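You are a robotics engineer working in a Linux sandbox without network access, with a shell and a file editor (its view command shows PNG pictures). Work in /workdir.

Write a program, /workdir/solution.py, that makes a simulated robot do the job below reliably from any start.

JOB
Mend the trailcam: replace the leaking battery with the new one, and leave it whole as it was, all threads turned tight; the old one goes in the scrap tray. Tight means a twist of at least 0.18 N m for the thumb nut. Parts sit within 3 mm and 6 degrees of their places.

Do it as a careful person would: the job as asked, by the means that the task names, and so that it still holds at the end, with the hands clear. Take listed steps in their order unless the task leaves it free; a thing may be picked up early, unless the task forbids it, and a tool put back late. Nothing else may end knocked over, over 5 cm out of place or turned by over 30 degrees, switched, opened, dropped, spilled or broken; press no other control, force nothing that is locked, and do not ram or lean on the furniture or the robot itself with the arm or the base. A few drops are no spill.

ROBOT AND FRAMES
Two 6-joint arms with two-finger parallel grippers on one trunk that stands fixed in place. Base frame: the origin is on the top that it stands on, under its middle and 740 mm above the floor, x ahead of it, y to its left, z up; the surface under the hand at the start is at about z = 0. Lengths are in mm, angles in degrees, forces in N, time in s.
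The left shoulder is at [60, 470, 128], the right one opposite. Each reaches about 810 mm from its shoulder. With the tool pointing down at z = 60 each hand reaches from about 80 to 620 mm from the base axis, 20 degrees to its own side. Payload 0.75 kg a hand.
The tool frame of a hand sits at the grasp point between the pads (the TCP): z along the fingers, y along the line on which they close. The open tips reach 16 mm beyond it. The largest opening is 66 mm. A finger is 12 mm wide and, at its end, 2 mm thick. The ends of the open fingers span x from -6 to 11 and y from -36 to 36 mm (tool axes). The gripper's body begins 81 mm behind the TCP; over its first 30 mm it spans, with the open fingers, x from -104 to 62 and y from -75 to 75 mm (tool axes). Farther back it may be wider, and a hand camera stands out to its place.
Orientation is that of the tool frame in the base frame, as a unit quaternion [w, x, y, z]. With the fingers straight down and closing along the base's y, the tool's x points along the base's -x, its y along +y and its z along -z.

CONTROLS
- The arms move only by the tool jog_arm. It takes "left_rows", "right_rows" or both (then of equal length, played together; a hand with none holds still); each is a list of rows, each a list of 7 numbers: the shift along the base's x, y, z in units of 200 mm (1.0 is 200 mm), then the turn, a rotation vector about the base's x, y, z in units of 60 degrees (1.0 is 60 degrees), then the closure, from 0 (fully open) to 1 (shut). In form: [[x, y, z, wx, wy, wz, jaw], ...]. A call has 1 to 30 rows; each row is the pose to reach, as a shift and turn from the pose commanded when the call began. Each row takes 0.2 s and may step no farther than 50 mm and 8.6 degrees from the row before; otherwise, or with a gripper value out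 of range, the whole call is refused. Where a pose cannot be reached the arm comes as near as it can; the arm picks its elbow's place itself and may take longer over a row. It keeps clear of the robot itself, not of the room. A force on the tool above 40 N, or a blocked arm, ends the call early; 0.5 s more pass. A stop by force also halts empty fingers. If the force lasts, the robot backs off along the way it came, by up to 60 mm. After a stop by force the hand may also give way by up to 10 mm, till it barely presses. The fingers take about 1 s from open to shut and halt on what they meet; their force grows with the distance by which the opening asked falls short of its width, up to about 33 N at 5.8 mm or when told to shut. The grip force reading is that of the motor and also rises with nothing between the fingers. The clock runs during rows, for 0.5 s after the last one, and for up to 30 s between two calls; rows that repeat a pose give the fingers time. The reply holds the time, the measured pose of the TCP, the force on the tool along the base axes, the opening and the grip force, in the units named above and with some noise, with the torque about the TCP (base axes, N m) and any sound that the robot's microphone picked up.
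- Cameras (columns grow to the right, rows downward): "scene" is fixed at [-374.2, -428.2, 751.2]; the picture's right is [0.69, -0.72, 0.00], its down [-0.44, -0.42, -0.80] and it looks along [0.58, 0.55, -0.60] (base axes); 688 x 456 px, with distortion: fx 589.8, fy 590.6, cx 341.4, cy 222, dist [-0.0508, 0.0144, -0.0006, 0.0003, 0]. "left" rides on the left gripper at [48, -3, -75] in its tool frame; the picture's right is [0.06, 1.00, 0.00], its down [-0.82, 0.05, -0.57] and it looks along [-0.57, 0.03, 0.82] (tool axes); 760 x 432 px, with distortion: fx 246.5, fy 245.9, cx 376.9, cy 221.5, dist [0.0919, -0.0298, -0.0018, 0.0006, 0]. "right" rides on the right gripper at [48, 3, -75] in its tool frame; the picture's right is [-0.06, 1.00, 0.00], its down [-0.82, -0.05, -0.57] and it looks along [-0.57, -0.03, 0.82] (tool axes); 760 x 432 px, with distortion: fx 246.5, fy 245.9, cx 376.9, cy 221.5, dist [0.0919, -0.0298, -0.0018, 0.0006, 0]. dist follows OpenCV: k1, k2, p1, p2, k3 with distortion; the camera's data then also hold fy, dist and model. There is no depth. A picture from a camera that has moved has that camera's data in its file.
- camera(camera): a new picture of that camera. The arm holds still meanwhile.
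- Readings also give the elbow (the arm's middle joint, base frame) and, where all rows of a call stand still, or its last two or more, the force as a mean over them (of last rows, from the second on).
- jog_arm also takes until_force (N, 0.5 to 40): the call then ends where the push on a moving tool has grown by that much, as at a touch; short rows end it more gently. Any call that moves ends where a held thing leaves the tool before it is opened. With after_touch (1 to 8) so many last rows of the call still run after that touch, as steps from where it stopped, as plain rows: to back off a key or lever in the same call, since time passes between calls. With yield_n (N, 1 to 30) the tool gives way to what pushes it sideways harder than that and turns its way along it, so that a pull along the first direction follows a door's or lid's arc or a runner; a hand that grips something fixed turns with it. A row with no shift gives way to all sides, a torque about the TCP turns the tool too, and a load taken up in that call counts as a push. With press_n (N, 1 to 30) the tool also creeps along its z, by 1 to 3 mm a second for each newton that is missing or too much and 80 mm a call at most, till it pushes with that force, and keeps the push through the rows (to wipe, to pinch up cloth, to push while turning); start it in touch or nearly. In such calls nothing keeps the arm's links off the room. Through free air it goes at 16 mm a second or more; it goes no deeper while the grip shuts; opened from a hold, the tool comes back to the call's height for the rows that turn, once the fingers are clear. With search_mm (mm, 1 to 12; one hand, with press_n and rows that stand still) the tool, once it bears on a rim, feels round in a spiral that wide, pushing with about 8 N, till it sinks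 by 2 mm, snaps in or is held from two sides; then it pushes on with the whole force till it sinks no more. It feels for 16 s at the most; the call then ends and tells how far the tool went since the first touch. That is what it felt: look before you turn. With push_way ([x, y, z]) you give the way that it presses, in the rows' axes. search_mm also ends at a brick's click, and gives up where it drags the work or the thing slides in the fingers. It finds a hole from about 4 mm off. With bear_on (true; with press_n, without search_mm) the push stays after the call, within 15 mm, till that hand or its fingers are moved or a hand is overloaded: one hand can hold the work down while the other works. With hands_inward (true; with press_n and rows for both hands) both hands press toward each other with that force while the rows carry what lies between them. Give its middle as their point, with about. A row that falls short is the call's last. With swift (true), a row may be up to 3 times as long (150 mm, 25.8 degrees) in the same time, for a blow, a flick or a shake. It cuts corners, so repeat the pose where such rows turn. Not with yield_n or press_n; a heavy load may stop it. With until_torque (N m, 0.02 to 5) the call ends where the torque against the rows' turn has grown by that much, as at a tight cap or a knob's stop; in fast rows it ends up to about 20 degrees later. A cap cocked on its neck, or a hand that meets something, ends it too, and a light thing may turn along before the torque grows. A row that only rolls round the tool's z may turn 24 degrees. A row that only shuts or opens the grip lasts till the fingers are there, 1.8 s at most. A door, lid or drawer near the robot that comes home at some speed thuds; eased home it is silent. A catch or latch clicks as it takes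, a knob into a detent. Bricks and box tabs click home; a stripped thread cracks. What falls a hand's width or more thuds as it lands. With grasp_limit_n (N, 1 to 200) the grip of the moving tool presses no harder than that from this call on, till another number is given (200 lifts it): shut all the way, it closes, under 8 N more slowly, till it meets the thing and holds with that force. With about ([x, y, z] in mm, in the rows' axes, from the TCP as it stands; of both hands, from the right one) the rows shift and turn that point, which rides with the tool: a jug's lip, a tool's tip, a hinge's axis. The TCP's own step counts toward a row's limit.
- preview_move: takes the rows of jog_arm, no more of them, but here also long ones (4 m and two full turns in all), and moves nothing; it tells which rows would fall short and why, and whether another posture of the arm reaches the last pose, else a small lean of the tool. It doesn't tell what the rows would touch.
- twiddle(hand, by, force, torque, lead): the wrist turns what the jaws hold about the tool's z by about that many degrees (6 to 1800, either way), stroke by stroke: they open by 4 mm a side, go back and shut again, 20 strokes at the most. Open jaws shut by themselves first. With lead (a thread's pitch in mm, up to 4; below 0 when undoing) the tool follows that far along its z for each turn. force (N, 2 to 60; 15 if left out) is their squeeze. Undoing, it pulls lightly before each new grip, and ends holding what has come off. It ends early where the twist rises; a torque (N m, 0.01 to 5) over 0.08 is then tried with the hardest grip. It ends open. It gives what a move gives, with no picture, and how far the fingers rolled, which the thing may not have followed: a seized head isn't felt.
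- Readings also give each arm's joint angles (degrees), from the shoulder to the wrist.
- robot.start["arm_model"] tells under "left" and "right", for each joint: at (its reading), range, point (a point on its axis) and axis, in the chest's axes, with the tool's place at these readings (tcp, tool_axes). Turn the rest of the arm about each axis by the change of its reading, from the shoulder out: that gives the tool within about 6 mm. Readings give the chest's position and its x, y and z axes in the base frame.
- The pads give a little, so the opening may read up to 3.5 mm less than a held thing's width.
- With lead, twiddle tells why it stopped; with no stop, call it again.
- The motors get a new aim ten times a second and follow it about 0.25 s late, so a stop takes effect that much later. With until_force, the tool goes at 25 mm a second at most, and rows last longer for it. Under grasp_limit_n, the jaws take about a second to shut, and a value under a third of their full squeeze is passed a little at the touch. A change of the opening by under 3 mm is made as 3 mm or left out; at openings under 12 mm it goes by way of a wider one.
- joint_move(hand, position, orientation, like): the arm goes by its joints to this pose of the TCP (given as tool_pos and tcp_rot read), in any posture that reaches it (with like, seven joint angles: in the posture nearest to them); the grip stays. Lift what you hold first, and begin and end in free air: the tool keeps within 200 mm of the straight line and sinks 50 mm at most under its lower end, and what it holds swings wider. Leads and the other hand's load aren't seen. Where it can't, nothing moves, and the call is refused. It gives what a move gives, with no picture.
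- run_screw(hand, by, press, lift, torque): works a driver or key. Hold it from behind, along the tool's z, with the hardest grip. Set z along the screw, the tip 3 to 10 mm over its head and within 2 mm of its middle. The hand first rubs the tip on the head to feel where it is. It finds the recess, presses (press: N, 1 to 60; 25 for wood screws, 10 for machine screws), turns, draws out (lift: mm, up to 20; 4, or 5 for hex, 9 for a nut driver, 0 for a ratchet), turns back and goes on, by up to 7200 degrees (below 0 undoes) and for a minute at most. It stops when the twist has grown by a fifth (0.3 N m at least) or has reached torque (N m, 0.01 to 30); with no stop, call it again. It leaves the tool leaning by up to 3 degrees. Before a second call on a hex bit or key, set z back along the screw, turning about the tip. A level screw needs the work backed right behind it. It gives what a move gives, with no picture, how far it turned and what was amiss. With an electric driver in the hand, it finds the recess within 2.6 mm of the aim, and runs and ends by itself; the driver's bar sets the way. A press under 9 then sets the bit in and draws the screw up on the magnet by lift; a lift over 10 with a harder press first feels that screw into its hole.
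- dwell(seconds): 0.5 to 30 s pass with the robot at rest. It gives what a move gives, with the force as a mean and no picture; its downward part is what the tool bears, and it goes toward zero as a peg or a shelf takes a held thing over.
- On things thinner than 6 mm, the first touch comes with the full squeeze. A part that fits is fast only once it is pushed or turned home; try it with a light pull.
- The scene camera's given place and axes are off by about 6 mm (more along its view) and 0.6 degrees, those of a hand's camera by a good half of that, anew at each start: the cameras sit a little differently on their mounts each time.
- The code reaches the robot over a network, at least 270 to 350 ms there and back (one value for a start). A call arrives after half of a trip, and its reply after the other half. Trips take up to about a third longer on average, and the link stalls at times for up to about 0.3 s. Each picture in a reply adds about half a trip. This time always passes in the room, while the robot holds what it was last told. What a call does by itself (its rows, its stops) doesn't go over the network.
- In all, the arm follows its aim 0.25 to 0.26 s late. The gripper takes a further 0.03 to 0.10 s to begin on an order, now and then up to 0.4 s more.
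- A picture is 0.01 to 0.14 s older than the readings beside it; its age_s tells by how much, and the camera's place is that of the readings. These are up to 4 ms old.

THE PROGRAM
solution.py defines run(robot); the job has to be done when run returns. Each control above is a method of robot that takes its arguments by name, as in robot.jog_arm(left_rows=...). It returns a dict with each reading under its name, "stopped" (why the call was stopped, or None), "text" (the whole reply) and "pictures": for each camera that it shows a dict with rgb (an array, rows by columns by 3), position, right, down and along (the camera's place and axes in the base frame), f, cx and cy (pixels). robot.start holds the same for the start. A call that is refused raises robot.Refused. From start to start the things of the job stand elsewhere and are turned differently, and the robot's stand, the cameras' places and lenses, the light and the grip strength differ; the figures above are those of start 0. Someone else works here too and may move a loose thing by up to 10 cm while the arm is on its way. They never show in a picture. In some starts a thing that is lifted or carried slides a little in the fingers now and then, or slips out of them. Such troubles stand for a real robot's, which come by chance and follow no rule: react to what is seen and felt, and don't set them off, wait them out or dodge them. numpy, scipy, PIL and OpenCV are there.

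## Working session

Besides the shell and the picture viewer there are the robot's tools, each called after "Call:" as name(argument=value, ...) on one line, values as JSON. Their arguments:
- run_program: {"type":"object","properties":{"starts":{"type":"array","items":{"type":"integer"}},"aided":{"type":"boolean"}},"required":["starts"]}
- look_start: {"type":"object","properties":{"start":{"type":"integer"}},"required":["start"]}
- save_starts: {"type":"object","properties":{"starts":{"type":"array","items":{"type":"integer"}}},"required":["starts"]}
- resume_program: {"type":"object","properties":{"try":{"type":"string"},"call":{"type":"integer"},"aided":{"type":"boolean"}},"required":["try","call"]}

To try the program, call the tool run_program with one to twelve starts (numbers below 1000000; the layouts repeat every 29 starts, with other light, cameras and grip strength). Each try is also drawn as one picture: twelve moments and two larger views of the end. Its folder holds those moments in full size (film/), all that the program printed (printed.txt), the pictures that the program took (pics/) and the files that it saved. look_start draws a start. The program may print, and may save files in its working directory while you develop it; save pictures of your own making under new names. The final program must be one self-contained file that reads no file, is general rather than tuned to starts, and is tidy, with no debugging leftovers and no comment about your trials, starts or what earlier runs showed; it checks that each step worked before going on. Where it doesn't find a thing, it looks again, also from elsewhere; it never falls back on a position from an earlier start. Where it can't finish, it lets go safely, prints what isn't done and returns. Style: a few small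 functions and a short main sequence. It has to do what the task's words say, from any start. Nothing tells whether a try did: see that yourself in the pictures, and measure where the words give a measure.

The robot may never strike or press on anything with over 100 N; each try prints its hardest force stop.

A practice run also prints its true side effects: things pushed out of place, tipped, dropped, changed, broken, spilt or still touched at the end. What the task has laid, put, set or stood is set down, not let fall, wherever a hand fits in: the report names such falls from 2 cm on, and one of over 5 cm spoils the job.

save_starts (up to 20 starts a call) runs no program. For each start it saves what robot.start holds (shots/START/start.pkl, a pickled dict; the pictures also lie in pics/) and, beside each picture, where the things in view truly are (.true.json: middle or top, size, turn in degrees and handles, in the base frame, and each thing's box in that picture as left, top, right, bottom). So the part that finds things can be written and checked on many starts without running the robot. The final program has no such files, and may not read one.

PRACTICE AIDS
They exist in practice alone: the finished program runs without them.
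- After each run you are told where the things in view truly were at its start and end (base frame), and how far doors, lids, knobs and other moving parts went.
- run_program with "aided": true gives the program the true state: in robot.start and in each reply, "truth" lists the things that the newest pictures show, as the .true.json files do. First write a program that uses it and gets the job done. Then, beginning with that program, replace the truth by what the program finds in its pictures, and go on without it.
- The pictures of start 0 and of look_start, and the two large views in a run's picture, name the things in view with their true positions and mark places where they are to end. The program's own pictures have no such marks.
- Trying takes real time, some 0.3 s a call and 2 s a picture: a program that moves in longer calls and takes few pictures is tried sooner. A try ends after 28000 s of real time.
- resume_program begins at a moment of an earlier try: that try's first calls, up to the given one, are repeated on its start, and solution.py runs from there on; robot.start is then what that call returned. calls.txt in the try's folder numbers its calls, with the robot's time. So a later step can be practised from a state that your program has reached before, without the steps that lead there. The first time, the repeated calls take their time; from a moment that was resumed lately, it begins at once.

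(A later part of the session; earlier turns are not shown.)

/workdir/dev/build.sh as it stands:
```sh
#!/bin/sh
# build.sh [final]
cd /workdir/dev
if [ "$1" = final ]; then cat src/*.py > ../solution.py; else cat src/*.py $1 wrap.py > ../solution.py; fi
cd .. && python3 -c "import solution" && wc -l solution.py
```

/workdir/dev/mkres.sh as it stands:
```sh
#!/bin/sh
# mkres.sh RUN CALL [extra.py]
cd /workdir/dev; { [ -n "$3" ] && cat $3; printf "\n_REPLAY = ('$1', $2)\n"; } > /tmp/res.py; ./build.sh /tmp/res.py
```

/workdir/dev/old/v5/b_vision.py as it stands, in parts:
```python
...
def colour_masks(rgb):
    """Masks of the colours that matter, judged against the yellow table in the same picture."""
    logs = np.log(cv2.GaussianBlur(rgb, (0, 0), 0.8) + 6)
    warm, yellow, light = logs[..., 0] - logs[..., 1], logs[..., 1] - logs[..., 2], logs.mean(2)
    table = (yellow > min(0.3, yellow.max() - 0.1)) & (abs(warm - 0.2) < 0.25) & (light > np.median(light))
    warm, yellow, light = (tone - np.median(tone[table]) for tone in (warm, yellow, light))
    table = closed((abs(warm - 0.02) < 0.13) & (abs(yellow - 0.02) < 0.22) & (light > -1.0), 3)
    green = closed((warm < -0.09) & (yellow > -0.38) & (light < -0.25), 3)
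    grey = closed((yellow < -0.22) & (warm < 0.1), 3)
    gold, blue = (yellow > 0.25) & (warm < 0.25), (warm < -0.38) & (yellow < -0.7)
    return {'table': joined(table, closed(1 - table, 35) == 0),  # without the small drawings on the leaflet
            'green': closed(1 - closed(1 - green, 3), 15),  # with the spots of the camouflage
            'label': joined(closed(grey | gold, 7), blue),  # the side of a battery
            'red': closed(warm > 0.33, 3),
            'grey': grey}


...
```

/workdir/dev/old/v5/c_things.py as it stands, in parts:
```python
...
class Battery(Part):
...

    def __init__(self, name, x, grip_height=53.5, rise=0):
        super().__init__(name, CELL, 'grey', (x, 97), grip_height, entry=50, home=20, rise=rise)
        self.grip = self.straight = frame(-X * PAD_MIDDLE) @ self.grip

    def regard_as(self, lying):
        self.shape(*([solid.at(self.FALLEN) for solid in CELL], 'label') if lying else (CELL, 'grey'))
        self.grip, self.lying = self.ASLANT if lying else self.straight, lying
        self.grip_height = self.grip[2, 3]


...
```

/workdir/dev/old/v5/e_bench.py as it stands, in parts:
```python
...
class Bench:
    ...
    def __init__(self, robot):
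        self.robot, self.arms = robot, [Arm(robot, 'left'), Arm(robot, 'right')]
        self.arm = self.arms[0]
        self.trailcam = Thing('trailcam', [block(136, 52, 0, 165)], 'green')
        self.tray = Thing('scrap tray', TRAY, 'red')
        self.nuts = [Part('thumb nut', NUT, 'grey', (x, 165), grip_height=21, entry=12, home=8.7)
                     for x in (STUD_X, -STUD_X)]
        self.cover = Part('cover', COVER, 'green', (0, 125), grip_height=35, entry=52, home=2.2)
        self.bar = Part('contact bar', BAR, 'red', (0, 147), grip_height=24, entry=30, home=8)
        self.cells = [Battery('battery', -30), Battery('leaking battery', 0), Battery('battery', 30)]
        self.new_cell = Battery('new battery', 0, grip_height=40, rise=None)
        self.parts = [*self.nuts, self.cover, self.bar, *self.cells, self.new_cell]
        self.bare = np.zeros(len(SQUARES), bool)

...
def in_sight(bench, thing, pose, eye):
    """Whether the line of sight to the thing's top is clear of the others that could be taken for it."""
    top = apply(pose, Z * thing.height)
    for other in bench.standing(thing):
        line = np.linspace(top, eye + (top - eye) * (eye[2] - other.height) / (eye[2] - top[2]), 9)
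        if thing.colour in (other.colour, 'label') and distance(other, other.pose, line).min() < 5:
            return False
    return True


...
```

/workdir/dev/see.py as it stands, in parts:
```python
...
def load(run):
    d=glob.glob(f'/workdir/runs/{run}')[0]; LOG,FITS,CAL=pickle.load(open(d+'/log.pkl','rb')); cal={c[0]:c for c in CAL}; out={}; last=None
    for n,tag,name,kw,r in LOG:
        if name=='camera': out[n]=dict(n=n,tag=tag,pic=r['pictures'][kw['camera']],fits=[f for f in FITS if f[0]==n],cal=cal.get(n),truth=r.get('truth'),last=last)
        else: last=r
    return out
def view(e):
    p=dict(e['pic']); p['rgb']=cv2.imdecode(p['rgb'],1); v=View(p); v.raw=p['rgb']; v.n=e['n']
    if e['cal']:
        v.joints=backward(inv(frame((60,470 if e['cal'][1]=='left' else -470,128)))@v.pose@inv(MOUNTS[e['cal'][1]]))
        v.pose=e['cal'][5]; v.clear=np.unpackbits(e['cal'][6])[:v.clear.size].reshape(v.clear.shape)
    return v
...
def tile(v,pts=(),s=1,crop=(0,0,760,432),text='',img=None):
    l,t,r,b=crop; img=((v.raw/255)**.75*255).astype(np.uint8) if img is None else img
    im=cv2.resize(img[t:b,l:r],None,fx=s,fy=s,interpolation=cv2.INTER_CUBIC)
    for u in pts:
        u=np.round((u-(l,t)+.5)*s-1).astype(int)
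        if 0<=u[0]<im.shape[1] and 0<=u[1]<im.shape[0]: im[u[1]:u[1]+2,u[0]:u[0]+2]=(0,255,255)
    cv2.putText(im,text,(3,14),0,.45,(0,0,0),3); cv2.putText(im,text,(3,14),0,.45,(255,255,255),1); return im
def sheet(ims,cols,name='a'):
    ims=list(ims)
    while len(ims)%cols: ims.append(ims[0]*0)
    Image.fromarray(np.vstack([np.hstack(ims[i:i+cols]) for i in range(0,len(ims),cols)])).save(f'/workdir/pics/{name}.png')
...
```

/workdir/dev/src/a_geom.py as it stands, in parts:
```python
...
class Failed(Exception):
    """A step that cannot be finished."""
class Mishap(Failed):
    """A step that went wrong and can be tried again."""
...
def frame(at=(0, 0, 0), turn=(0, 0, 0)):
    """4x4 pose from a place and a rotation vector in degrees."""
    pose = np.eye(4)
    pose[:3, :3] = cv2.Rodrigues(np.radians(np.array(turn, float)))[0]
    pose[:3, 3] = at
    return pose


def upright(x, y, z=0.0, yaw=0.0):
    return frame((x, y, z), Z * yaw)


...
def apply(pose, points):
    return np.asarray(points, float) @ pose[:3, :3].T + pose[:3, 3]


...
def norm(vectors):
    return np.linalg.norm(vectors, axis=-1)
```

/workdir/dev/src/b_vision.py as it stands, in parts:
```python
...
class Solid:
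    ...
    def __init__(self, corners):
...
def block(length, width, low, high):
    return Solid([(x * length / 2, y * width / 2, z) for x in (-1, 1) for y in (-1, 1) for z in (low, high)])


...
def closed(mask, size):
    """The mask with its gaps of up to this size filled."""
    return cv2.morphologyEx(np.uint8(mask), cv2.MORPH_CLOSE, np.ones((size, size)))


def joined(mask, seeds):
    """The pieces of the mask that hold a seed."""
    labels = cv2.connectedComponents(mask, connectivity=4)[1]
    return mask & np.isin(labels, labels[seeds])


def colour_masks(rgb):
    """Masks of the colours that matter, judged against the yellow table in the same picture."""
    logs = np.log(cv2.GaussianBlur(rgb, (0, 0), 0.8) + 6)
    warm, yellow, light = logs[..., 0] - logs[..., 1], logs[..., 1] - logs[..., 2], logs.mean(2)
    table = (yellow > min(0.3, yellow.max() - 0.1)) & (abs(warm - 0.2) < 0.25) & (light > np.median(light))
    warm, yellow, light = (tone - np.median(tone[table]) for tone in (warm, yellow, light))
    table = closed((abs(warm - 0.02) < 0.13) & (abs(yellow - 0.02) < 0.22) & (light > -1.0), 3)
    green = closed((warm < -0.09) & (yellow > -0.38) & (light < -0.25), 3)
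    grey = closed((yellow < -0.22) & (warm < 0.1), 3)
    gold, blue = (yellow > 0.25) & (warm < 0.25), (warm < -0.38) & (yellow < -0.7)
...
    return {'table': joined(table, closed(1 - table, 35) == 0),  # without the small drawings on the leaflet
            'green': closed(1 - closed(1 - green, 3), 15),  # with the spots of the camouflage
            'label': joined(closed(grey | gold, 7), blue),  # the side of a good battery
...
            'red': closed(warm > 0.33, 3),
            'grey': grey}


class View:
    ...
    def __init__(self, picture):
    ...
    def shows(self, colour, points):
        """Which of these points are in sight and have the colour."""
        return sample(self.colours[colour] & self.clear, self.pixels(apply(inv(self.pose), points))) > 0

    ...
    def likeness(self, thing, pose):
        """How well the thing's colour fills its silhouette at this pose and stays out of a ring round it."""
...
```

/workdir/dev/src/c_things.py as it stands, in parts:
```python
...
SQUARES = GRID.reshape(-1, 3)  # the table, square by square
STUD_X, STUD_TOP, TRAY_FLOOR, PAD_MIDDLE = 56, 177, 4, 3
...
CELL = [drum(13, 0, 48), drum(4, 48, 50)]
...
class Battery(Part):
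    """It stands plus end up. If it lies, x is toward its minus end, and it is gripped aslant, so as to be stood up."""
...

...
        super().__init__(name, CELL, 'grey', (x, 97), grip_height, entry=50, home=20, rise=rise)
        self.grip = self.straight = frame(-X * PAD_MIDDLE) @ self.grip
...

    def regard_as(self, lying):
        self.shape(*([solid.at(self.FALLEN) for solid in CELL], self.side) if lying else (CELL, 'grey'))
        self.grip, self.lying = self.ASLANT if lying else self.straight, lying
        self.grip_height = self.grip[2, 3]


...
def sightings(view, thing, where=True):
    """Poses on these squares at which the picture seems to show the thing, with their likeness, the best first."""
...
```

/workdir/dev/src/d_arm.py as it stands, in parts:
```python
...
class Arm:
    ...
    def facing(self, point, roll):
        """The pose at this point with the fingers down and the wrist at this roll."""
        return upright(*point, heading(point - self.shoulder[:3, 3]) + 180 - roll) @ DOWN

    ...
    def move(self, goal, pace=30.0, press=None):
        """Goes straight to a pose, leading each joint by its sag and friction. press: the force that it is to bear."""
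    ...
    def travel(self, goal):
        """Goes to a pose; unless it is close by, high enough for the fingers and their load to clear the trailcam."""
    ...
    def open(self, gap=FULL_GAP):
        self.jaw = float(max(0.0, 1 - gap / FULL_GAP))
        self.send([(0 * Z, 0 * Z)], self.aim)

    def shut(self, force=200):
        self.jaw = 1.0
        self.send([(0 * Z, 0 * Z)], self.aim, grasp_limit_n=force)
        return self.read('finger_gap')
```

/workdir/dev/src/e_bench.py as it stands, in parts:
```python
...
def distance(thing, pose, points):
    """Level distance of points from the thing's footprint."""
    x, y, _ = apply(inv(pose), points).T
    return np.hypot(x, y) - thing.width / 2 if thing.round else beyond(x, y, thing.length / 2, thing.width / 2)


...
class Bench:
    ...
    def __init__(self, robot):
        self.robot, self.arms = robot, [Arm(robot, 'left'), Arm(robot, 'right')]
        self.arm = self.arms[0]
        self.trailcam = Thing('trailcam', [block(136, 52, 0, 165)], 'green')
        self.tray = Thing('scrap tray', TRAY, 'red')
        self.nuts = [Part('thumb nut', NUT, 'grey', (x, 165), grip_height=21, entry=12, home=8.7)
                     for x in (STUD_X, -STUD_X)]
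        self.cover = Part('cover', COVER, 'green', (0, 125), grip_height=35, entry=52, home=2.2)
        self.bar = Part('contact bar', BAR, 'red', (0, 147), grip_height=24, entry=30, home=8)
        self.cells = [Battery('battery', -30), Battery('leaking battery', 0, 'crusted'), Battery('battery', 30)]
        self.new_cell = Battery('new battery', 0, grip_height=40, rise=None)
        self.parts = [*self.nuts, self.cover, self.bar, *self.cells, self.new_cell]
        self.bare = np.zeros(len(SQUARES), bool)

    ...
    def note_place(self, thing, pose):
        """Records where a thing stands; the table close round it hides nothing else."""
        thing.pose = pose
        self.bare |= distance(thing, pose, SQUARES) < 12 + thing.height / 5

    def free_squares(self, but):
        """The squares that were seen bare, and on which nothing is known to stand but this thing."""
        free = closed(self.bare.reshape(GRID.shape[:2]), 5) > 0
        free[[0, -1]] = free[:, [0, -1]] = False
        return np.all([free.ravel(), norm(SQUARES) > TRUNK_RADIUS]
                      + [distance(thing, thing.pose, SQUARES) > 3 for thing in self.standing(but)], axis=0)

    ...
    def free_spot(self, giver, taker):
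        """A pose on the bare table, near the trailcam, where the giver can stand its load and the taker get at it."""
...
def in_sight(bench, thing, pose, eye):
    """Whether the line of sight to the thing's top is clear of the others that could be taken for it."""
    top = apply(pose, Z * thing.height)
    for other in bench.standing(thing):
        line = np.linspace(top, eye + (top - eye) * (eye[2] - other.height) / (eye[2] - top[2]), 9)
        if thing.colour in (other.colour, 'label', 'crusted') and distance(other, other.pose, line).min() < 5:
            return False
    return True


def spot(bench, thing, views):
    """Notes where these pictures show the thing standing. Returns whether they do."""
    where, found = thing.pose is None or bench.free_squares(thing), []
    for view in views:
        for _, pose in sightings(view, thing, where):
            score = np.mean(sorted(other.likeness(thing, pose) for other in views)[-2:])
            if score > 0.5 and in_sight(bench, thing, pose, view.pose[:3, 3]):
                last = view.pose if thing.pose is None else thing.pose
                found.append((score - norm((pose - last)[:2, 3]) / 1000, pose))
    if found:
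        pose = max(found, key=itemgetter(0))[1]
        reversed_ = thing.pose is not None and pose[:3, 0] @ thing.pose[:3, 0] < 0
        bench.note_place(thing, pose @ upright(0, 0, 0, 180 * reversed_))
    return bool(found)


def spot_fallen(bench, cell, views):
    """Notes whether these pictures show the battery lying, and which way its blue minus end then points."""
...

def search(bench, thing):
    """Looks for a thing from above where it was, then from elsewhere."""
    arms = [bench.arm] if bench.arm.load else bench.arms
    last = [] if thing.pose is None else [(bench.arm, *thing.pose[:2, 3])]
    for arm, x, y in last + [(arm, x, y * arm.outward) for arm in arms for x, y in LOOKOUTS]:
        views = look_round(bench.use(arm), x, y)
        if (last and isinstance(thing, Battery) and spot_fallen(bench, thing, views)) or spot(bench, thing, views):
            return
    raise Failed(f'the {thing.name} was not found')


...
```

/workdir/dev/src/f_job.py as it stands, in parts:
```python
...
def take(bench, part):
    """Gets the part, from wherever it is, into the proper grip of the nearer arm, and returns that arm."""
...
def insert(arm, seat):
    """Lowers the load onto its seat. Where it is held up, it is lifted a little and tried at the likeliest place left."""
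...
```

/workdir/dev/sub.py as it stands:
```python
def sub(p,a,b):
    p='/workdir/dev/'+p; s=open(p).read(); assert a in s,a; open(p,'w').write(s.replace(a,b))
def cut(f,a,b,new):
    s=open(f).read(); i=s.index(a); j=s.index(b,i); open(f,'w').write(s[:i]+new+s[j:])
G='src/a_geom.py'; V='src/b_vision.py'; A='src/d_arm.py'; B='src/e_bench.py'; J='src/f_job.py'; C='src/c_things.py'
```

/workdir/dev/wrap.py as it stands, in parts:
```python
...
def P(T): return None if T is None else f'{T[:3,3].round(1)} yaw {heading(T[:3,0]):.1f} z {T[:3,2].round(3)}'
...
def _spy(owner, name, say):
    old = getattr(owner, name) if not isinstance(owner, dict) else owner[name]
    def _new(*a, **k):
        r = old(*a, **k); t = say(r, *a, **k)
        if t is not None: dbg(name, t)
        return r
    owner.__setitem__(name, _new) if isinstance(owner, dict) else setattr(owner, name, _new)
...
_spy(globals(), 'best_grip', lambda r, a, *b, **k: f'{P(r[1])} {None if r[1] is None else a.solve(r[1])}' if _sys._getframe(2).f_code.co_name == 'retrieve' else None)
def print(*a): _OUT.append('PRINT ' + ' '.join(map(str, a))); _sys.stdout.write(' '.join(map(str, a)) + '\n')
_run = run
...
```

```bash
cd /workdir/dev && sed -n '/^217 /,/^260 /p' ../runs/028_start110/out.txt | grep -v "# move\|# settle" | cut -c1-170 | sed -n '14,70p'; python3 - <<'EOF'
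from sub import *
sub(V,'''    return {'table':''','''    crust = (warm < -0.2) & (yellow < -0.3) & (light > -0.2)
    return {'table':''')
sub(V,"joined(closed(grey | gold, 7), blue),  # the side of a battery","joined(closed(grey | gold, 7), blue),  # the side of a good battery\n            'crusted': joined(closed(grey & (light > -0.8), 15), crust),  # that of the leaking one")
sub(C,'''    def __init__(self, name, x, grip_height=53.5, rise=0):''','''    def __init__(self, name, x, side='label', grip_height=53.5, rise=0):''')
sub(C,'''        self.grip = self.straight = frame(-X * PAD_MIDDLE) @ self.grip
''','''        self.grip = self.straight = frame(-X * PAD_MIDDLE) @ self.grip
        self.side = side
''')
sub(C,"for solid in CELL], 'label')","for solid in CELL], self.side)")
sub(B,"Battery('leaking battery', 0)","Battery('leaking battery', 0, 'crusted')")
sub(B,"(other.colour, 'label')","(other.colour, 'label', 'crusted')")
EOF
cat > t_leak.py <<'EOF'


_scrap, _left = scrap, [2]
def scrap(bench, cell):
    if cell.rise is None and _left[0]:
        arm = take(bench, cell); _left[0] -= 1
        pose = bench.free_spot(arm, arm)
        g = arm.facing(apply(pose, Z * 80), (-70, 20, 100)[_left[0]])
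        arm.travel(g); arm.move(g @ frame(turn=Y * (25, -25, 25)[_left[0]])); arm.open(40); arm.shut()
        raise Mishap('test drop')
    _scrap(bench, cell)
    raise Failed('test over')
EOF
./mkres.sh 025_start111 264 t_leak.py
```

```text
222 recover/retrieve/look_at/travel/move t=503.9 l p=[294.4, 42.0, 240.8] j7=-143.6 F=[7.2, -13.1, 6.6] Tz=0.01 gap=65.7/0.1 
223 recover/retrieve/look_at/look PICTURE left
224 recover/retrieve/look_at/travel/move t=508.0 l p=[289.2, 102.4, 241.2] j7=-86.2 F=[0.6, -1.1, -2.1] Tz=0.0 gap=65.7/0.2 
      T ('leaflet', '[549.0, 398.0, 133.0]', -90.0, 0)
225 recover/retrieve/look_at/look PICTURE left
      T ('thumb nut', '[129.0, 251.0, 9.0]', -4.0, 0)
226 recover/retrieve/look_at/travel/move t=512.3 l p=[241.1, 128.9, 243.7] j7=-27.3 F=[0.7, -0.3, -0.3] Tz=0.01 gap=65.7/0.0 
227 recover/retrieve/look_at/look PICTURE left
228 recover/retrieve/look_at/travel/move t=516.8 l p=[193.4, 108.4, 242.4] j7=30.2 F=[-3.0, 7.3, -5.8] Tz=-0.01 gap=65.7/0.0 
229 recover/retrieve/look_at/look PICTURE left
230 recover/retrieve/look_at/travel/move t=521.0 l p=[180.3, 54.4, 244.4] j7=89.7 F=[-0.3, 1.6, -0.7] Tz=0.03 gap=65.7/0.1 
231 recover/retrieve/look_at/look PICTURE left
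232 recover/retrieve/look_at/travel/move t=525.1 l p=[222.2, 10.9, 243.8] j7=145.2 F=[3.6, -10.5, 5.8] Tz=0.0 gap=65.7/0.0 
233 recover/retrieve/look_at/look PICTURE left
      # locate cover [229.3  69.3 141.7] yaw 90.0 z [0.36 0.   0.93] rel [-0.   8.6 16.7] yaw 0.0 z [ 0.   -0.36  0.93]
      # best_grip [241.8  69.4 174.4] yaw 90.0 z [-0.36 -0.   -0.93] [-57.74  23.65  70.36 -17.35  96.89  31.37]
234 recover/retrieve/travel/move t=539.4 l p=[244.1, 42.7, 225.7] j7=47.7 F=[9.3, -18.3, 6.2] Tz=0.01 gap=65.7/0.0 
235 recover/retrieve/travel/move t=543.9 l p=[260.3, 68.3, 211.0] j7=-29.9 F=[3.4, -5.1, -0.5] Tz=0.06 gap=65.7/0.0 
236 recover/retrieve/grasp/open t=545.0 l p=[260.2, 68.4, 211.1] j7=-29.9 F=[2.6, -4.2, 0.4] Tz=0.06 gap=65.7/0.0 
237 recover/retrieve/grasp/settle/move t=546.7 l p=[254.1, 70.1, 200.0] j7=-30.7 F=[-1.2, 3.7, -1.9] Tz=0.01 gap=65.7/0.2 
238 recover/retrieve/grasp/settle/move t=548.4 l p=[254.2, 68.0, 198.9] j7=-30.5 F=[5.2, -8.1, 2.7] Tz=-0.06 gap=65.7/0.0 
239 recover/retrieve/grasp/move t=551.0 l p=[244.0, 68.1, 169.7] j7=-31.2 F=[4.7, -7.2, 1.8] Tz=-0.02 gap=65.7/0.1 
240 recover/retrieve/grasp/settle/move t=552.8 l p=[243.3, 68.8, 171.3] j7=-31.3 F=[-0.7, 0.6, -2.6] Tz=0.11 gap=65.7/0.1 
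241 recover/retrieve/grasp/close_on/shut t=554.8 l p=[243.4, 68.8, 171.4] j7=-31.3 F=[1.7, -2.2, 0.3] Tz=-0.03 gap=50.9/32.8 
      T ('top cover', '[240.0, 70.0, 161.0]', -90.0, 20)
242 recover/retrieve/lift/move t=558.7 l p=[242.7, 69.6, 215.5] j7=-28.3 F=[-3.0, 5.8, -5.2] Tz=0.08 gap=50.9/32.7 
      T ('top cover', '[239.0, 71.0, 205.0]', -90.0, 20)
243 recover/set_down/travel/move t=561.5 l p=[242.5, 71.2, 227.5] j7=-27.5 F=[-5.9, 10.2, -7.8] Tz=0.11 gap=50.9/33.4 
      T ('top cover', '[239.0, 72.0, 217.0]', -90.0, 20)
244 recover/set_down/travel/move t=564.8 l p=[380.2, 161.6, 225.5] j7=-15.4 F=[4.0, -3.1, 1.0] Tz=-0.01 gap=50.9/32.3 
      T ('top cover', '[381.0, 163.0, 207.0]', -60.0, 2)
245 recover/set_down/travel/move t=567.6 l p=[378.9, 162.0, 73.0] j7=-15.7 F=[3.7, -2.7, -0.3] Tz=-0.03 gap=50.9/33.3 
      T ('top cover', '[379.0, 163.0, 55.0]', -60.0, 1)
246 recover/set_down/check_hold/look PICTURE left
      # fit share 0.97 n 167 x [-1.26 -0.09 -5.47 -0.12 -1.37 -0.07]
      # fit share 0.97 n 167 x [-1.26 -0.09 -5.47 -0.12 -1.37 -0.07]
      # fit share 0.97 n 167 x [-1.26 -0.09 -5.47 -0.12 -1.37 -0.07]
      # check_hold cover [-0.35 -0.05 -6.02] [ 0.13 -1.42 -0.11]
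247 recover/set_down/move t=570.4 l p=[378.9, 160.8, 48.9] j7=-16.1 F=[7.1, -6.8, -1.1] Tz=-0.01 gap=50.9/33.1 
      T ('top cover', '[380.0, 162.0, 31.0]', -60.0, 0)
248 recover/set_down/lower/move t=572.5 l p=[378.4, 162.1, 46.8] j7=-15.8 F=[-0.5, -0.2, -2.4] Tz=0.04 gap=50.9/32.7 
      T ('top cover', '[379.0, 163.0, 29.0]', -60.0, 0)
249 recover/set_down/lower/move t=574.6 l p=[377.7, 162.4, 44.2] j7=-15.9 F=[-0.4, 0.0, -1.9] Tz=0.02 gap=50.9/33.1 
      T ('top cover', '[378.0, 163.0, 26.0]', -60.0, 0)
250 recover/set_down/lower/move t=576.7 l p=[377.8, 162.0, 41.5] j7=-15.9 F=[-0.4, 0.3, -1.6] Tz=-0.02 gap=50.9/32.5 
      T ('top cover', '[378.0, 163.0, 23.0]', -60.0, 0)
251 recover/set_down/lower/move t=578.8 l p=[378.6, 162.1, 38.6] j7=-15.7 F=[1.9, -1.6, -2.0] Tz=0.02 gap=50.9/32.4 
      T ('top cover', '[379.0, 163.0, 20.0]', -60.0, 0)
252 recover/set_down/lower/move t=580.9 l p=[378.3, 161.4, 38.3] j7=-16.0 F=[-2.2, 2.8, -0.2] Tz=0.05 gap=50.9/33.1 
      T ('top cover', '[379.0, 162.0, 20.0]', -60.0, 0)
253 recover/set_down/lower/move t=583.0 l p=[378.6, 161.5, 38.3] j7=-16.1 F=[3.4, -3.5, 4.4] Tz=0.02 gap=50.9/33.1 
      # lower left 0.6
254 recover/set_down/move t=584.7 l p=[378.3, 161.6, 38.7] j7=-16.1 F=[2.5, -1.7, -2.1] Tz=0.01 gap=50.9/32.5 
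255 recover/set_down/let_go/open t=586.0 l p=[378.3, 161.5, 38.8] j7=-16.1 F=[0.2, 0.9, -2.5] Tz=-0.05 gap=65.7/0.0 
256 recover/set_down/let_go/move t=588.6 l p=[377.8, 161.6, 71.3] j7=-16.2 F=[0.6, -0.7, -2.0] Tz=0.02 gap=65.7/0.1 
257 remove/search/look_round/open t=589.7 l p=[377.8, 161.6, 71.4] j7=-16.2 F=[1.3, -0.9, -0.5] Tz=0.01 gap=65.7/0.0 
258 remove/search/look_round/travel/move t=592.2 l p=[377.5, 162.5, 209.7] j7=-16.0 F=[0.6, -0.8, -1.0] Tz=0.0 gap=65.7/0.1 
1407 solution.py
```

Call:
resume_program(try="025_start111", call=264, aided=true)

```text
start 111: the program ran to its end; ended at 793 s after 93 calls; force stops 0; side effects: none; picture: runs/029_start111/film.png
truly, at the start (base frame, mm): new battery middle [318.0, 221.0, 25.0], turned -158.0 degrees; top cover middle [240.0, 70.0, 145.0], turned -90.0 degrees; thumb nut middle [240.0, 126.0, 174.0], turned -90.0 degrees; thumb nut middle [240.0, 14.0, 174.0], turned -90.0 degrees; cam scrap top [281.0, 384.0, 4.0], turned -111.0 degrees; scrap tray middle [281.0, 384.0, 13.0], turned -111.0 degrees; leaflet middle [533.0, 435.0, 133.0], turned -88.0 degrees; mug middle [598.0, -443.0, 48.0], turned -60.0 degrees
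truly, at the end (base frame, mm): battery middle [240.0, 100.0, 122.0], turned -90.0 degrees; battery middle [240.0, 40.0, 122.0], turned -90.0 degrees; new battery middle [318.0, 221.0, 25.0], turned -158.0 degrees; contact bar middle [387.0, 99.0, 6.0], turned -89.0 degrees; top cover middle [288.0, 546.0, 20.0], turned -29.0 degrees; thumb nut middle [80.0, 184.0, 9.0], turned -32.0 degrees; thumb nut middle [131.0, 257.0, 9.0], turned 0.0 degrees; leaking battery middle [221.0, 258.0, 25.0], turned 78.0 degrees; cam scrap top [281.0, 384.0, 4.0], turned -111.0 degrees; scrap tray middle [281.0, 384.0, 13.0], turned -111.0 degrees; leaflet middle [533.0, 435.0, 133.0], turned -88.0 degrees; mug middle [598.0, -443.0, 48.0], turned -60.0 degrees
scrap leaking battery: stopped in row 16 (left hand): the held thing left the tool; the commanded pose is now the measured one
Stopped, as no hand can get at the leaking battery. Not done: scrap leaking battery, fit new battery, fit contact bar, fit cover, fit thumb nut, fit thumb nut
```

```bash
cd /workdir/dev && sed -n '/^278 /,$p' ../runs/029_start111/out.txt | grep -E "T \('leak|# (loc|best|spot|hover|check|lower|sightings leak)|shut|PICT" | cut -c1-170 | head -90
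```

```text
278 recover/retrieve/look_at/look PICTURE left
280 recover/retrieve/look_at/look PICTURE left
      # locate leaking battery [217.7  63.1 124.9] yaw 89.1 z [ 0.81 -0.01  0.58] rel [-0.1 12.9 27.9] yaw 0.0 z [ 0.   -0.81  0.58]
      # best_grip [258.1  62.5 161.3] yaw -0.9 z [-0.64  0.01 -0.77] [-51.44  35.76  58.84 -28.2  109.64 124.03]
292 recover/retrieve/grasp/close_on/shut t=647.6 l p=[266.8, 68.9, 153.1] j7=-124.1 F=[8.0, -8.3, 1.1] Tz=-0.1 gap=24.6/33.2 
      T ('leaking battery', '[248.0, 70.0, 138.0]', -92.0, 54)
      T ('leaking battery', '[247.0, 71.0, 184.0]', -91.0, 54)
      T ('leaking battery', '[248.0, 73.0, 212.0]', -92.0, 54)
      T ('leaking battery', '[248.0, 72.0, 223.0]', -90.0, 54)
      T ('leaking battery', '[233.0, 174.0, 220.0]', 7.0, 28)
      T ('leaking battery', '[222.0, 257.0, 219.0]', 78.0, 1)
      T ('leaking battery', '[220.0, 258.0, 61.0]', 78.0, 1)
299 recover/set_down/check_hold/look PICTURE left
      # check_hold leaking battery [-11.42  -0.11  -0.9 ] [ 0.19 15.14 -0.09]
      T ('leaking battery', '[220.0, 257.0, 35.0]', 78.0, 1)
      T ('leaking battery', '[220.0, 258.0, 31.0]', 78.0, 1)
      T ('leaking battery', '[220.0, 258.0, 27.0]', 78.0, 1)
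      T ('leaking battery', '[221.0, 258.0, 25.0]', 78.0, 0)
      # lower left 1.5
313 search/look_round/look PICTURE left
315 search/look_round/look PICTURE left
317 search/look_round/look PICTURE left
319 search/look_round/look PICTURE left
321 search/look_round/look PICTURE left
      # sightings leaking battery 0.68 [440. 598.] 90; 0.48 [216. 254.] 4; 0.47 [ 72. 723.] 170
      # sightings leaking battery 0.79 [197. 111.] 82; 0.64 [257. -63.] 144; 0.50 [225. 259.] 48
      # sightings leaking battery 0.61 [200. 110.] 90; 0.60 [249. -97.] -18; 0.49 [226. 242.] 153
      # sightings leaking battery 0.74 [206.  -3.] 92; 0.53 [-26.  30.] 33; 0.50 [202. 241.] 35
      # sightings leaking battery 0.64 [202. -64.] 125; 0.48 [204.  20.] 56; 0.47 [200. 254.] 166
      # spot leaking battery True [196.7 111.4   1.5] yaw 81.5 z [0. 0. 1.]
      # hover left leaking battery None grip None
327 take/pick_up/use/survey/find_mount PICTURE right
331 pick_up/use/survey/look_round/look PICTURE right
333 pick_up/use/survey/look_round/look PICTURE right
335 pick_up/use/survey/look_round/look PICTURE right
337 pick_up/use/survey/look_round/look PICTURE right
339 pick_up/use/survey/look_round/look PICTURE right
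340 take/pick_up/use/survey/find_mount PICTURE right
342 pick_up/use/survey/look_at/look PICTURE right
344 pick_up/use/survey/look_at/look PICTURE right
346 pick_up/use/survey/look_at/look PICTURE right
348 pick_up/use/survey/look_at/look PICTURE right
350 pick_up/use/survey/look_at/look PICTURE right
352 pick_up/use/survey/look_at/look PICTURE right
      # hover right leaking battery None grip None
```

```bash
cd /workdir/dev && cat > /tmp/m.py <<'EOF'
import sys; sys.path.insert(0,'/workdir/dev')
from see import *
E=load(sys.argv[1]); ims=[]
for n in map(int,sys.argv[2:]):
    v=view(E[n]); im=np.full(v.raw.shape,255,np.uint8); im[v.colours['table']>0]=(230,200,60); im[v.colours['crusted']>0]=(0,200,0); im[v.colours['label']>0,2]=255; im[v.colours['label']>0,0]=0;im[(v.colours['label']>0)&(v.colours['crusted']==0),1]=0; im[v.clear==0]//=2
    ims+=[tile(v),tile(v,img=im)]
sheet(ims,2)
EOF
python3 /tmp/m.py 029_start111 315 317 319
```

```text
(no output)
```

View /workdir/pics/a.png

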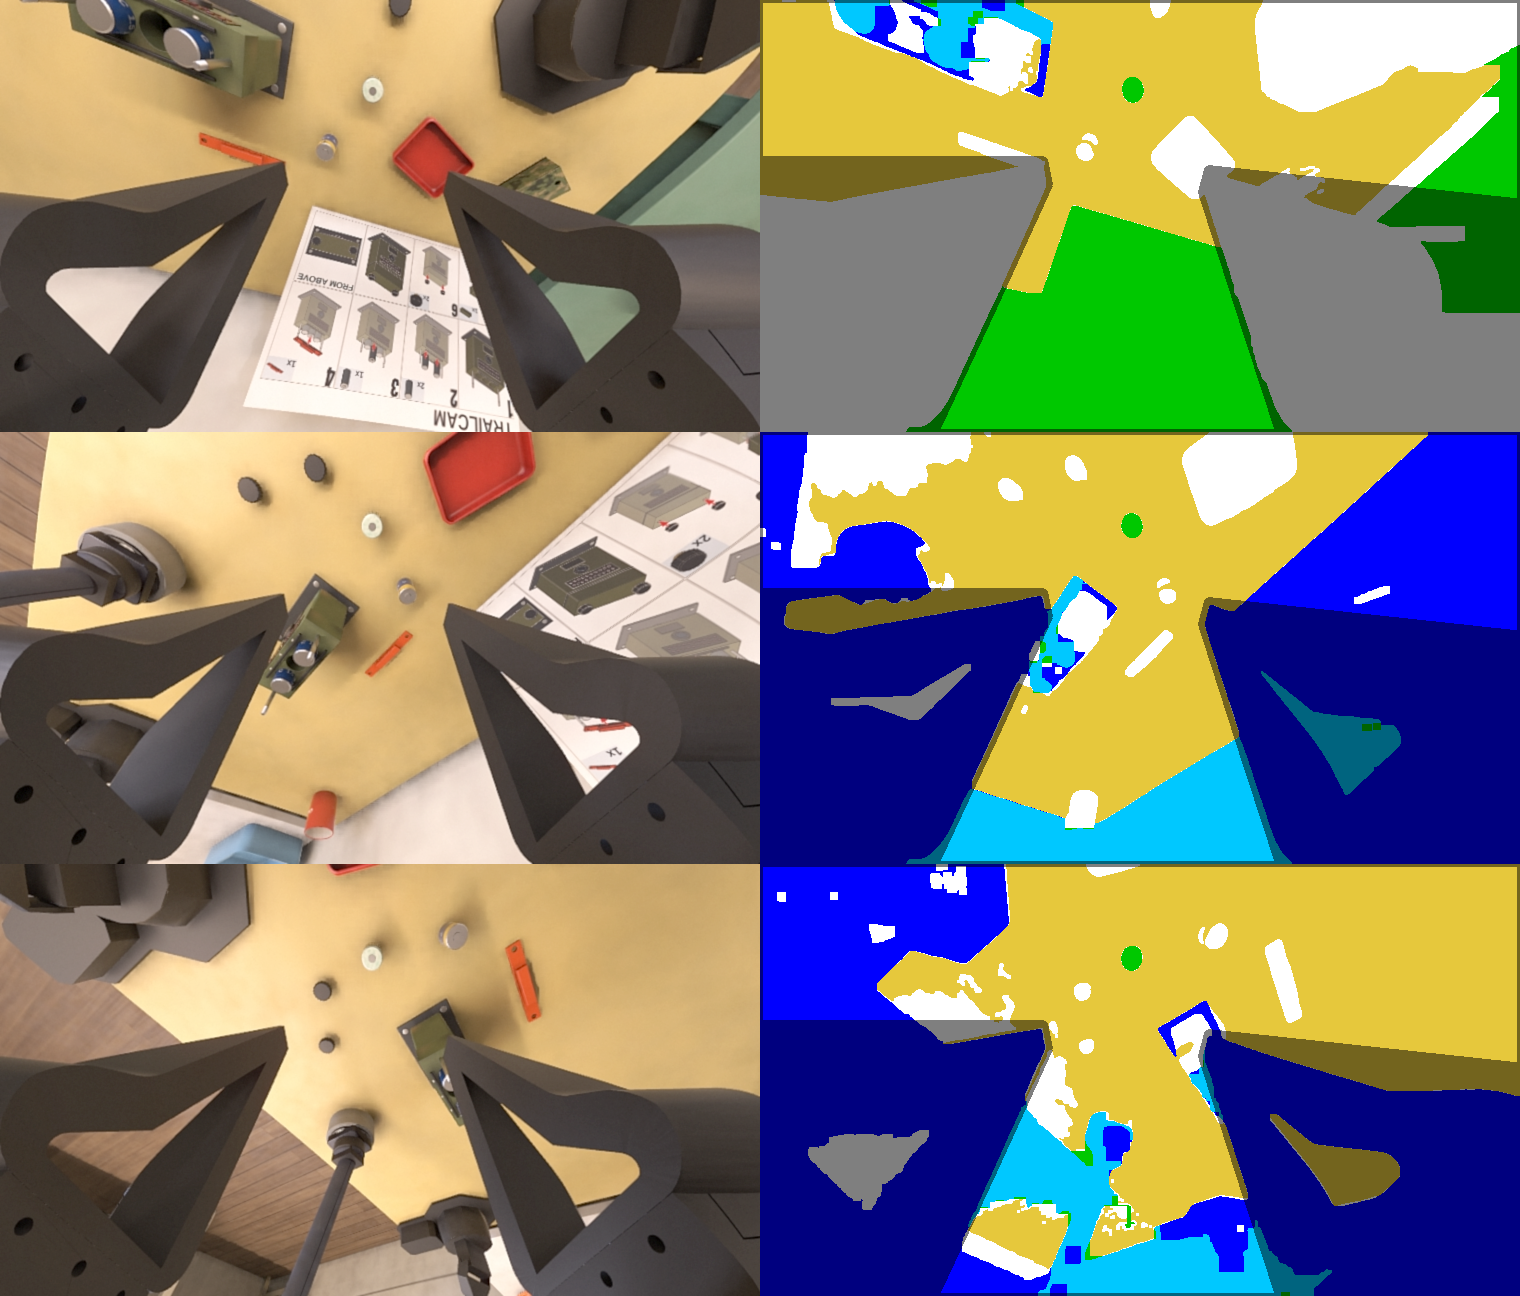

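```bash
cd /workdir/dev && cat > t_lying.py <<'EOF'
from see import *
def tones(v):
    logs = np.log(cv2.GaussianBlur(v.rgb, (0, 0), 0.8) + 6)
    warm, yellow, light = logs[..., 0] - logs[..., 1], logs[..., 1] - logs[..., 2], logs.mean(2)
    table = (yellow > min(0.3, yellow.max() - 0.1)) & (abs(warm - 0.2) < 0.25) & (light > np.median(light))
    return [tone - np.median(tone[table]) for tone in (warm, yellow, light)]
for run in sys.argv[2:]:
    E=load(run); groups=[]; name=sys.argv[1]
    for n,e in E.items():
        if 'search/look_round' in e['tag']:
            if not groups or len(groups[-1])==5 or 'hover/look' in groups[-1][0]['tag']: groups.append([])
            groups[-1].append(e)
        elif e['tag'].endswith('hover/look'): groups.append([e])
    for g in groups:
        T=[t for e in g for t in e['truth'] or [] if t['name']==name]
        if not T: continue
        t=T[-1]; V=[view(e) for e in g]; out=[]
        for v in V:
            w,y,l=tones(v); gold=(y>0.25)&(w<0.25); grey=v.colours['grey']
            for k in (7,11,15): v.colours[f's{k}']=closed(grey|gold,k)
        for lying,col in ((0,'grey'),(1,'label'),(1,'s7'),(1,'s11'),(1,'s15')):
            if col not in V[0].colours: continue
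            c=Battery('b',0); c.regard_as(lying); c.colour=col; near=norm(SQUARES[:,:2]-t['centre'][:2])<55
            f=[(np.mean(sorted(o.likeness(c,p) for o in V)[-2:]),p) for v in V for _,p in sightings(v,c,near) if norm(p[:2,3]-t['centre'][:2])<45]
            s,p=max(f,key=itemgetter(0),default=(0,np.eye(4))); out.append(f"{col} {s:.2f} {(p[:2,3]-t['centre'][:2]).round(0)}")
        print(run,g[0]['n'],len(g),t['centre'],t['tilt'],*out,sep=' | ')
EOF
python3 t_lying.py 'new battery' 020_start11 020_start20 020_start24 021_start11
```

```text
020_start11 | 36 | 1 | [129.0, 106.0, 25.0] | 0 | grey 0.88 [ 2. -3.] | label 0.00 [-129. -106.] | s7 0.53 [  9. -15.] | s11 0.55 [  9. -14.] | s15 0.55 [  9. -14.]
020_start11 | 46 | 5 | [56.0, 57.0, 25.0] | 0 | grey 0.97 [ 2. -3.] | label 0.23 [-11. -18.] | s7 0.46 [ 0. -2.] | s11 0.44 [ 0. -2.] | s15 0.48 [-18. -14.]
020_start11 | 60 | 1 | [56.0, 57.0, 25.0] | 0 | grey 0.26 [ -7. -35.] | label 0.00 [-56. -57.] | s7 0.48 [-14. -15.] | s11 0.47 [-11. -17.] | s15 0.48 [-11. -18.]
020_start11 | 66 | 1 | [56.0, 57.0, 25.0] | 0 | grey 0.52 [26. 18.] | label 0.00 [-56. -57.] | s7 0.54 [ -8. -12.] | s11 0.53 [-10. -12.] | s15 0.53 [-10. -12.]
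020_start11 | 71 | 1 | [56.0, 57.0, 25.0] | 0 | grey 0.94 [ 3. -2.] | label 0.00 [-56. -57.] | s7 0.53 [-25. -35.] | s11 0.55 [-15. -13.] | s15 0.57 [-14. -14.]
020_start11 | 75 | 1 | [56.0, 57.0, 25.0] | 0 | grey 0.00 [-56. -57.] | label 0.00 [-56. -57.] | s7 0.46 [-11. -15.] | s11 0.48 [ -9. -15.] | s15 0.47 [ -9. -16.]
020_start11 | 104 | 1 | [105.0, 163.0, 25.0] | 0 | grey 0.87 [ 3. -2.] | label 0.00 [-105. -163.] | s7 0.54 [  9. -15.] | s11 0.56 [  8. -15.] | s15 0.56 [  8. -15.]
020_start11 | 128 | 5 | [163.0, 167.0, 13.0] | 90 | grey 0.63 [-8. -7.] | label 0.91 [ 1. -4.] | s7 0.91 [ 1. -4.] | s11 0.91 [ 1. -4.] | s15 0.91 [ 1. -4.]
020_start11 | 140 | 1 | [163.0, 167.0, 13.0] | 90 | grey 0.69 [-9. -3.] | label 0.91 [ 1. -3.] | s7 0.91 [ 1. -3.] | s11 0.92 [ 1. -3.] | s15 0.92 [ 1. -3.]
020_start11 | 172 | 1 | [393.0, 326.0, 13.0] | 90 | grey 0.78 [4. 0.] | label 0.84 [ 7. -5.] | s7 0.84 [ 7. -5.] | s11 0.85 [ 7. -5.] | s15 0.86 [ 7. -4.]
020_start20 | 36 | 1 | [120.0, 187.0, 25.0] | 0 | grey 0.84 [5. 0.] | label 0.00 [-120. -187.] | s7 0.55 [ 13. -11.] | s11 0.57 [ 12. -11.] | s15 0.57 [ 12. -11.]
020_start20 | 59 | 5 | [178.0, 153.0, 13.0] | 90 | grey 0.62 [-4.  8.] | label 0.92 [2. 4.] | s7 0.92 [2. 4.] | s11 0.92 [2. 4.] | s15 0.92 [2. 4.]
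020_start20 | 72 | 1 | [178.0, 153.0, 13.0] | 90 | grey 0.69 [-14.   6.] | label 0.86 [3. 3.] | s7 0.86 [3. 3.] | s11 0.86 [3. 3.] | s15 0.86 [3. 3.]
020_start20 | 101 | 1 | [48.0, 180.0, 13.0] | 90 | grey 0.75 [ 5. -5.] | label 0.77 [ 3. -0.] | s7 0.77 [ 3. -0.] | s11 0.78 [3. 0.] | s15 0.85 [3. 0.]
020_start20 | 130 | 1 | [118.0, 160.0, 25.0] | 0 | grey 0.85 [4. 1.] | label 0.00 [-118. -160.] | s7 0.53 [ 10. -11.] | s11 0.55 [  9. -12.] | s15 0.55 [  9. -12.]
020_start20 | 153 | 5 | [117.0, 147.0, 25.0] | 0 | grey 0.92 [4. 1.] | label 0.00 [-117. -147.] | s7 0.45 [11. -4.] | s11 0.45 [11. -4.] | s15 0.45 [11. -4.]
020_start20 | 166 | 1 | [117.0, 147.0, 25.0] | 0 | grey 0.84 [ 4. -0.] | label 0.00 [-117. -147.] | s7 0.55 [ 11. -10.] | s11 0.56 [ 10. -10.] | s15 0.56 [ 10. -10.]
020_start20 | 189 | 5 | [131.0, 153.0, 13.0] | 90 | grey 0.63 [-3.  3.] | label 0.91 [3. 1.] | s7 0.91 [3. 1.] | s11 0.91 [3. 1.] | s15 0.91 [3. 1.]
020_start20 | 202 | 1 | [131.0, 153.0, 13.0] | 90 | grey 0.67 [-11.   6.] | label 0.89 [3. 1.] | s7 0.89 [3. 1.] | s11 0.91 [1. 2.] | s15 0.91 [1. 2.]
020_start20 | 231 | 1 | [50.0, 178.0, 13.0] | 90 | grey 0.75 [ 5. -4.] | label 0.75 [ 4. -1.] | s7 0.75 [ 4. -1.] | s11 0.78 [ 3. -1.] | s15 0.85 [ 3. -1.]
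020_start20 | 260 | 1 | [119.0, 161.0, 25.0] | 0 | grey 0.84 [5. 0.] | label 0.00 [-119. -161.] | s7 0.54 [ 13. -11.] | s11 0.55 [ 13. -10.] | s15 0.55 [ 13. -10.]
020_start24 | 36 | 1 | [318.0, 221.0, 25.0] | 0 | grey 0.86 [-5. -7.] | label 0.00 [-318. -221.] | s7 0.60 [  6. -13.] | s11 0.62 [  6. -13.] | s15 0.62 [  6. -13.]
020_start24 | 64 | 5 | [140.0, 176.0, 13.0] | 90 | grey 0.62 [-11.  -1.] | label 0.90 [-8. -5.] | s7 0.90 [-8. -5.] | s11 0.90 [-8. -5.] | s15 0.90 [-8. -5.]
020_start24 | 77 | 1 | [140.0, 176.0, 13.0] | 90 | grey 0.68 [-25.  -2.] | label 0.90 [-11.  -4.] | s7 0.90 [-11.  -4.] | s11 0.90 [-11.  -4.] | s15 0.90 [-11.  -4.]
020_start24 | 108 | 1 | [73.0, 238.0, 13.0] | 90 | grey 0.78 [-9. -3.] | label 0.89 [-7. -3.] | s7 0.89 [-7. -3.] | s11 0.89 [-7. -3.] | s15 0.89 [-7. -3.]
020_start24 | 138 | 1 | [76.0, 182.0, 25.0] | 0 | grey 0.87 [-7. -4.] | label 0.00 [ -76. -182.] | s7 0.51 [-16. -16.] | s11 0.54 [ -3. -17.] | s15 0.54 [ -3. -17.]
020_start24 | 163 | 5 | [74.0, 168.0, 25.0] | 0 | grey 0.92 [-8. -4.] | label 0.00 [ -74. -168.] | s7 0.51 [-19.  -3.] | s11 0.51 [-19.  -3.] | s15 0.51 [-19.  -3.]
020_start24 | 176 | 1 | [74.0, 168.0, 25.0] | 0 | grey 0.85 [-7. -4.] | label 0.00 [ -74. -168.] | s7 0.51 [  0. -16.] | s11 0.53 [  0. -16.] | s15 0.53 [  0. -16.]
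020_start24 | 198 | 5 | [48.0, 193.0, 25.0] | 0 | grey 0.94 [-7. -3.] | label 0.00 [ -48. -193.] | s7 0.43 [ -4. -13.] | s11 0.43 [ -4. -13.] | s15 0.43 [ -4. -13.]
020_start24 | 211 | 1 | [48.0, 193.0, 25.0] | 0 | grey 0.89 [-8. -3.] | label 0.00 [ -48. -193.] | s7 0.51 [-18. -15.] | s11 0.52 [  0. -17.] | s15 0.52 [  0. -17.]
021_start11 | 36 | 1 | [129.0, 106.0, 25.0] | 0 | grey 0.88 [ 3. -4.] | label 0.00 [-129. -106.] | s7 0.53 [ 11. -14.] | s11 0.56 [ 10. -14.] | s15 0.56 [ 10. -14.]
021_start11 | 60 | 5 | [164.0, 168.0, 13.0] | 90 | grey 0.64 [-7. -1.] | label 0.91 [ 3. -2.] | s7 0.91 [ 3. -2.] | s11 0.91 [ 3. -2.] | s15 0.91 [ 3. -2.]
021_start11 | 72 | 1 | [164.0, 168.0, 13.0] | 90 | grey 0.71 [-7. -3.] | label 0.93 [ 2. -2.] | s7 0.93 [ 2. -2.] | s11 0.93 [ 2. -2.] | s15 0.93 [ 2. -2.]
021_start11 | 103 | 1 | [390.0, 328.0, 13.0] | 90 | grey 0.77 [4. 0.] | label 0.84 [ 7. -3.] | s7 0.84 [ 7. -3.] | s11 0.84 [ 7. -3.] | s15 0.84 [ 7. -3.]
021_start11 | 137 | 1 | [357.0, 322.0, 25.0] | 0 | grey 0.86 [ 6. -3.] | label 0.00 [-357. -322.] | s7 0.60 [18. -6.] | s11 0.61 [17. -6.] | s15 0.61 [17. -6.]
021_start11 | 162 | 5 | [101.0, 148.0, 25.0] | 0 | grey 0.93 [ 4. -3.] | label 0.00 [-101. -148.] | s7 0.44 [ 11. -12.] | s11 0.44 [ 11. -12.] | s15 0.44 [ 11. -12.]
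021_start11 | 175 | 1 | [101.0, 148.0, 25.0] | 0 | grey 0.87 [ 4. -2.] | label 0.00 [-101. -148.] | s7 0.53 [ 12. -13.] | s11 0.55 [ 12. -13.] | s15 0.55 [ 12. -13.]
021_start11 | 199 | 5 | [85.0, 168.0, 25.0] | 0 | grey 0.93 [ 3. -3.] | label 0.00 [ -85. -168.] | s7 0.43 [12.  2.] | s11 0.43 [12.  2.] | s15 0.43 [12.  2.]
021_start11 | 212 | 1 | [85.0, 168.0, 25.0] | 0 | grey 0.87 [ 4. -2.] | label 0.00 [ -85. -168.] | s7 0.54 [ 11. -13.] | s11 0.55 [  9. -14.] | s15 0.55 [  9. -14.]
```

```bash
cd /workdir/dev && python3 - <<'EOF'
from sub import *
cut(V,"    gold, blue = ","    return {'table':","    gold = (yellow > 0.25) & (warm < 0.25)\n")
cut(V,"            'label': joined","            'red':","            'label': closed(grey | gold, 15),  # the side of a battery\n")
sub(C,"side='label', ","")
sub(C,"        self.side = side\n","")
sub(C,"self.side)","'label')")
sub(B,", 0, 'crusted')",", 0)")
sub(B,"'label', 'crusted')","'label')")
cut(B,'def spot(bench','def search(','''def best_sighting(bench, thing, views):
    """Merit and pose of the likeliest place of the thing in these pictures; None for the pose if there is none."""
    where, found = thing.pose is None or bench.free_squares(thing), [(-1, None)]
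    least = 0.65 if thing.colour == 'label' else 0.5
    for view in views:
        for _, pose in sightings(view, thing, where):
            score = np.mean(sorted(other.likeness(thing, pose) for other in views)[-2:])
            on_plate = distance(bench.trailcam, bench.trailcam.pose, pose[:3, 3]) < 19
            if score > least and not on_plate and in_sight(bench, thing, pose, view.pose[:3, 3]):
                last = view.pose if thing.pose is None else thing.pose
                found.append((score - norm((pose - last)[:2, 3]) / 1000, pose))
    return max(found, key=itemgetter(0))


def spot(bench, thing, views):
    """Notes where these pictures show the thing. Returns whether they do."""
    _, pose = best_sighting(bench, thing, views)
    if pose is not None:
        reversed_ = thing.pose is not None and pose[:3, 0] @ thing.pose[:3, 0] < 0
        bench.note_place(thing, pose @ upright(0, 0, 0, 180 * reversed_))
    return pose is not None


def spot_battery(bench, cell, views):
    """As spot, for a battery that may have fallen over: notes whether it lies, and which way its blue end points."""
    def merit(lying):
        cell.regard_as(lying)
        return best_sighting(bench, cell, views)[0]
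    cell.regard_as(lying=max((False, True), key=merit))
    seen, end = spot(bench, cell, views), block(8, 16, 18, 22).corners + X * 15
    cell.pose = max(cell.pose, cell.pose @ upright(0, 0, 0, 180),
                    key=lambda pose: sum(view.shows('grey', apply(pose, end)).sum() for view in views))
    return seen


''')
sub(B,'''        if (last and isinstance(thing, Battery) and spot_fallen(bench, thing, views)) or spot(bench, thing, views):
''','''        if (spot_battery if last and isinstance(thing, Battery) else spot)(bench, thing, views):
''')
sub('wrap.py',"def print(*a)","_spy(globals(), 'best_sighting', lambda r, b, t, v: f'{t.name} {t.colour} {r[0]:.2f} {P(r[1])}')\ndef print(*a)")
EOF
grep -n "joined" src/*.py; grep -n "^31[0-3] " ../runs/029_start111/out.txt | cut -c1-100; tail -3 ../runs/029_start111/calls.txt | cut -c1-100; ./mkres.sh 029_start111 321 t_leak.py
```

```text
src/b_vision.py:63:def joined(mask, seeds):
src/b_vision.py:79:    return {'table': joined(table, closed(1 - table, 35) == 0),  # without the small drawings on the leaflet
690:310 search/look_round/travel/move t=688.1 l p=[231.7, 259.8, 208.9] j7=37.5 F=[0.1, -1.5, 1.1] T
692:311 search/look_round/travel/move t=691.3 l p=[229.0, 258.7, 273.5] j7=98.6 F=[1.0, 0.9, -6.7] T
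693:312 search/look_round/travel/move t=694.5 l p=[226.7, 259.0, 322.0] j7=144.4 F=[0.7, -0.6, 0.7] 
695:313 search/look_round/look PICTURE left
355 783.9 s jog_arm
356 788.3 s jog_arm
357 792.5 s jog_arm
1414 solution.py
```

Call:
resume_program(try="029_start111", call=321, aided=true)

```text
start 111: the program ran to its end; ended at 1072 s after 142 calls; force stops 0; side effects: none; picture: runs/030_start111/film.png
truly, at the start (base frame, mm): new battery middle [318.0, 221.0, 25.0], turned -158.0 degrees; top cover middle [240.0, 70.0, 145.0], turned -90.0 degrees; thumb nut middle [240.0, 126.0, 174.0], turned -90.0 degrees; thumb nut middle [240.0, 14.0, 174.0], turned -90.0 degrees; cam scrap top [281.0, 384.0, 4.0], turned -111.0 degrees; scrap tray middle [281.0, 384.0, 13.0], turned -111.0 degrees; leaflet middle [533.0, 435.0, 133.0], turned -88.0 degrees; mug middle [598.0, -443.0, 48.0], turned -60.0 degrees
truly, at the end (base frame, mm): battery middle [240.0, 100.0, 122.0], turned -90.0 degrees; battery middle [240.0, 40.0, 122.0], turned -90.0 degrees; new battery middle [318.0, 221.0, 25.0], turned -158.0 degrees; contact bar middle [387.0, 99.0, 6.0], turned -89.0 degrees; top cover middle [288.0, 546.0, 20.0], turned -29.0 degrees; thumb nut middle [80.0, 184.0, 9.0], turned -32.0 degrees; thumb nut middle [131.0, 257.0, 9.0], turned 0.0 degrees; leaking battery middle [236.0, 203.0, 13.0], turned 15.0 degrees; cam scrap top [281.0, 384.0, 4.0], turned -111.0 degrees; scrap tray middle [281.0, 384.0, 13.0], turned -111.0 degrees; leaflet middle [533.0, 435.0, 133.0], turned -88.0 degrees; mug middle [598.0, -443.0, 48.0], turned -60.0 degrees
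scrap leaking battery: stopped in row 16 (left hand): the held thing left the tool; the commanded pose is now the measured one
scrap leaking battery: test drop
Stopped, as the leaking battery was not found. Not done: scrap leaking battery, fit new battery, fit contact bar, fit cover, fit thumb nut, fit thumb nut
```

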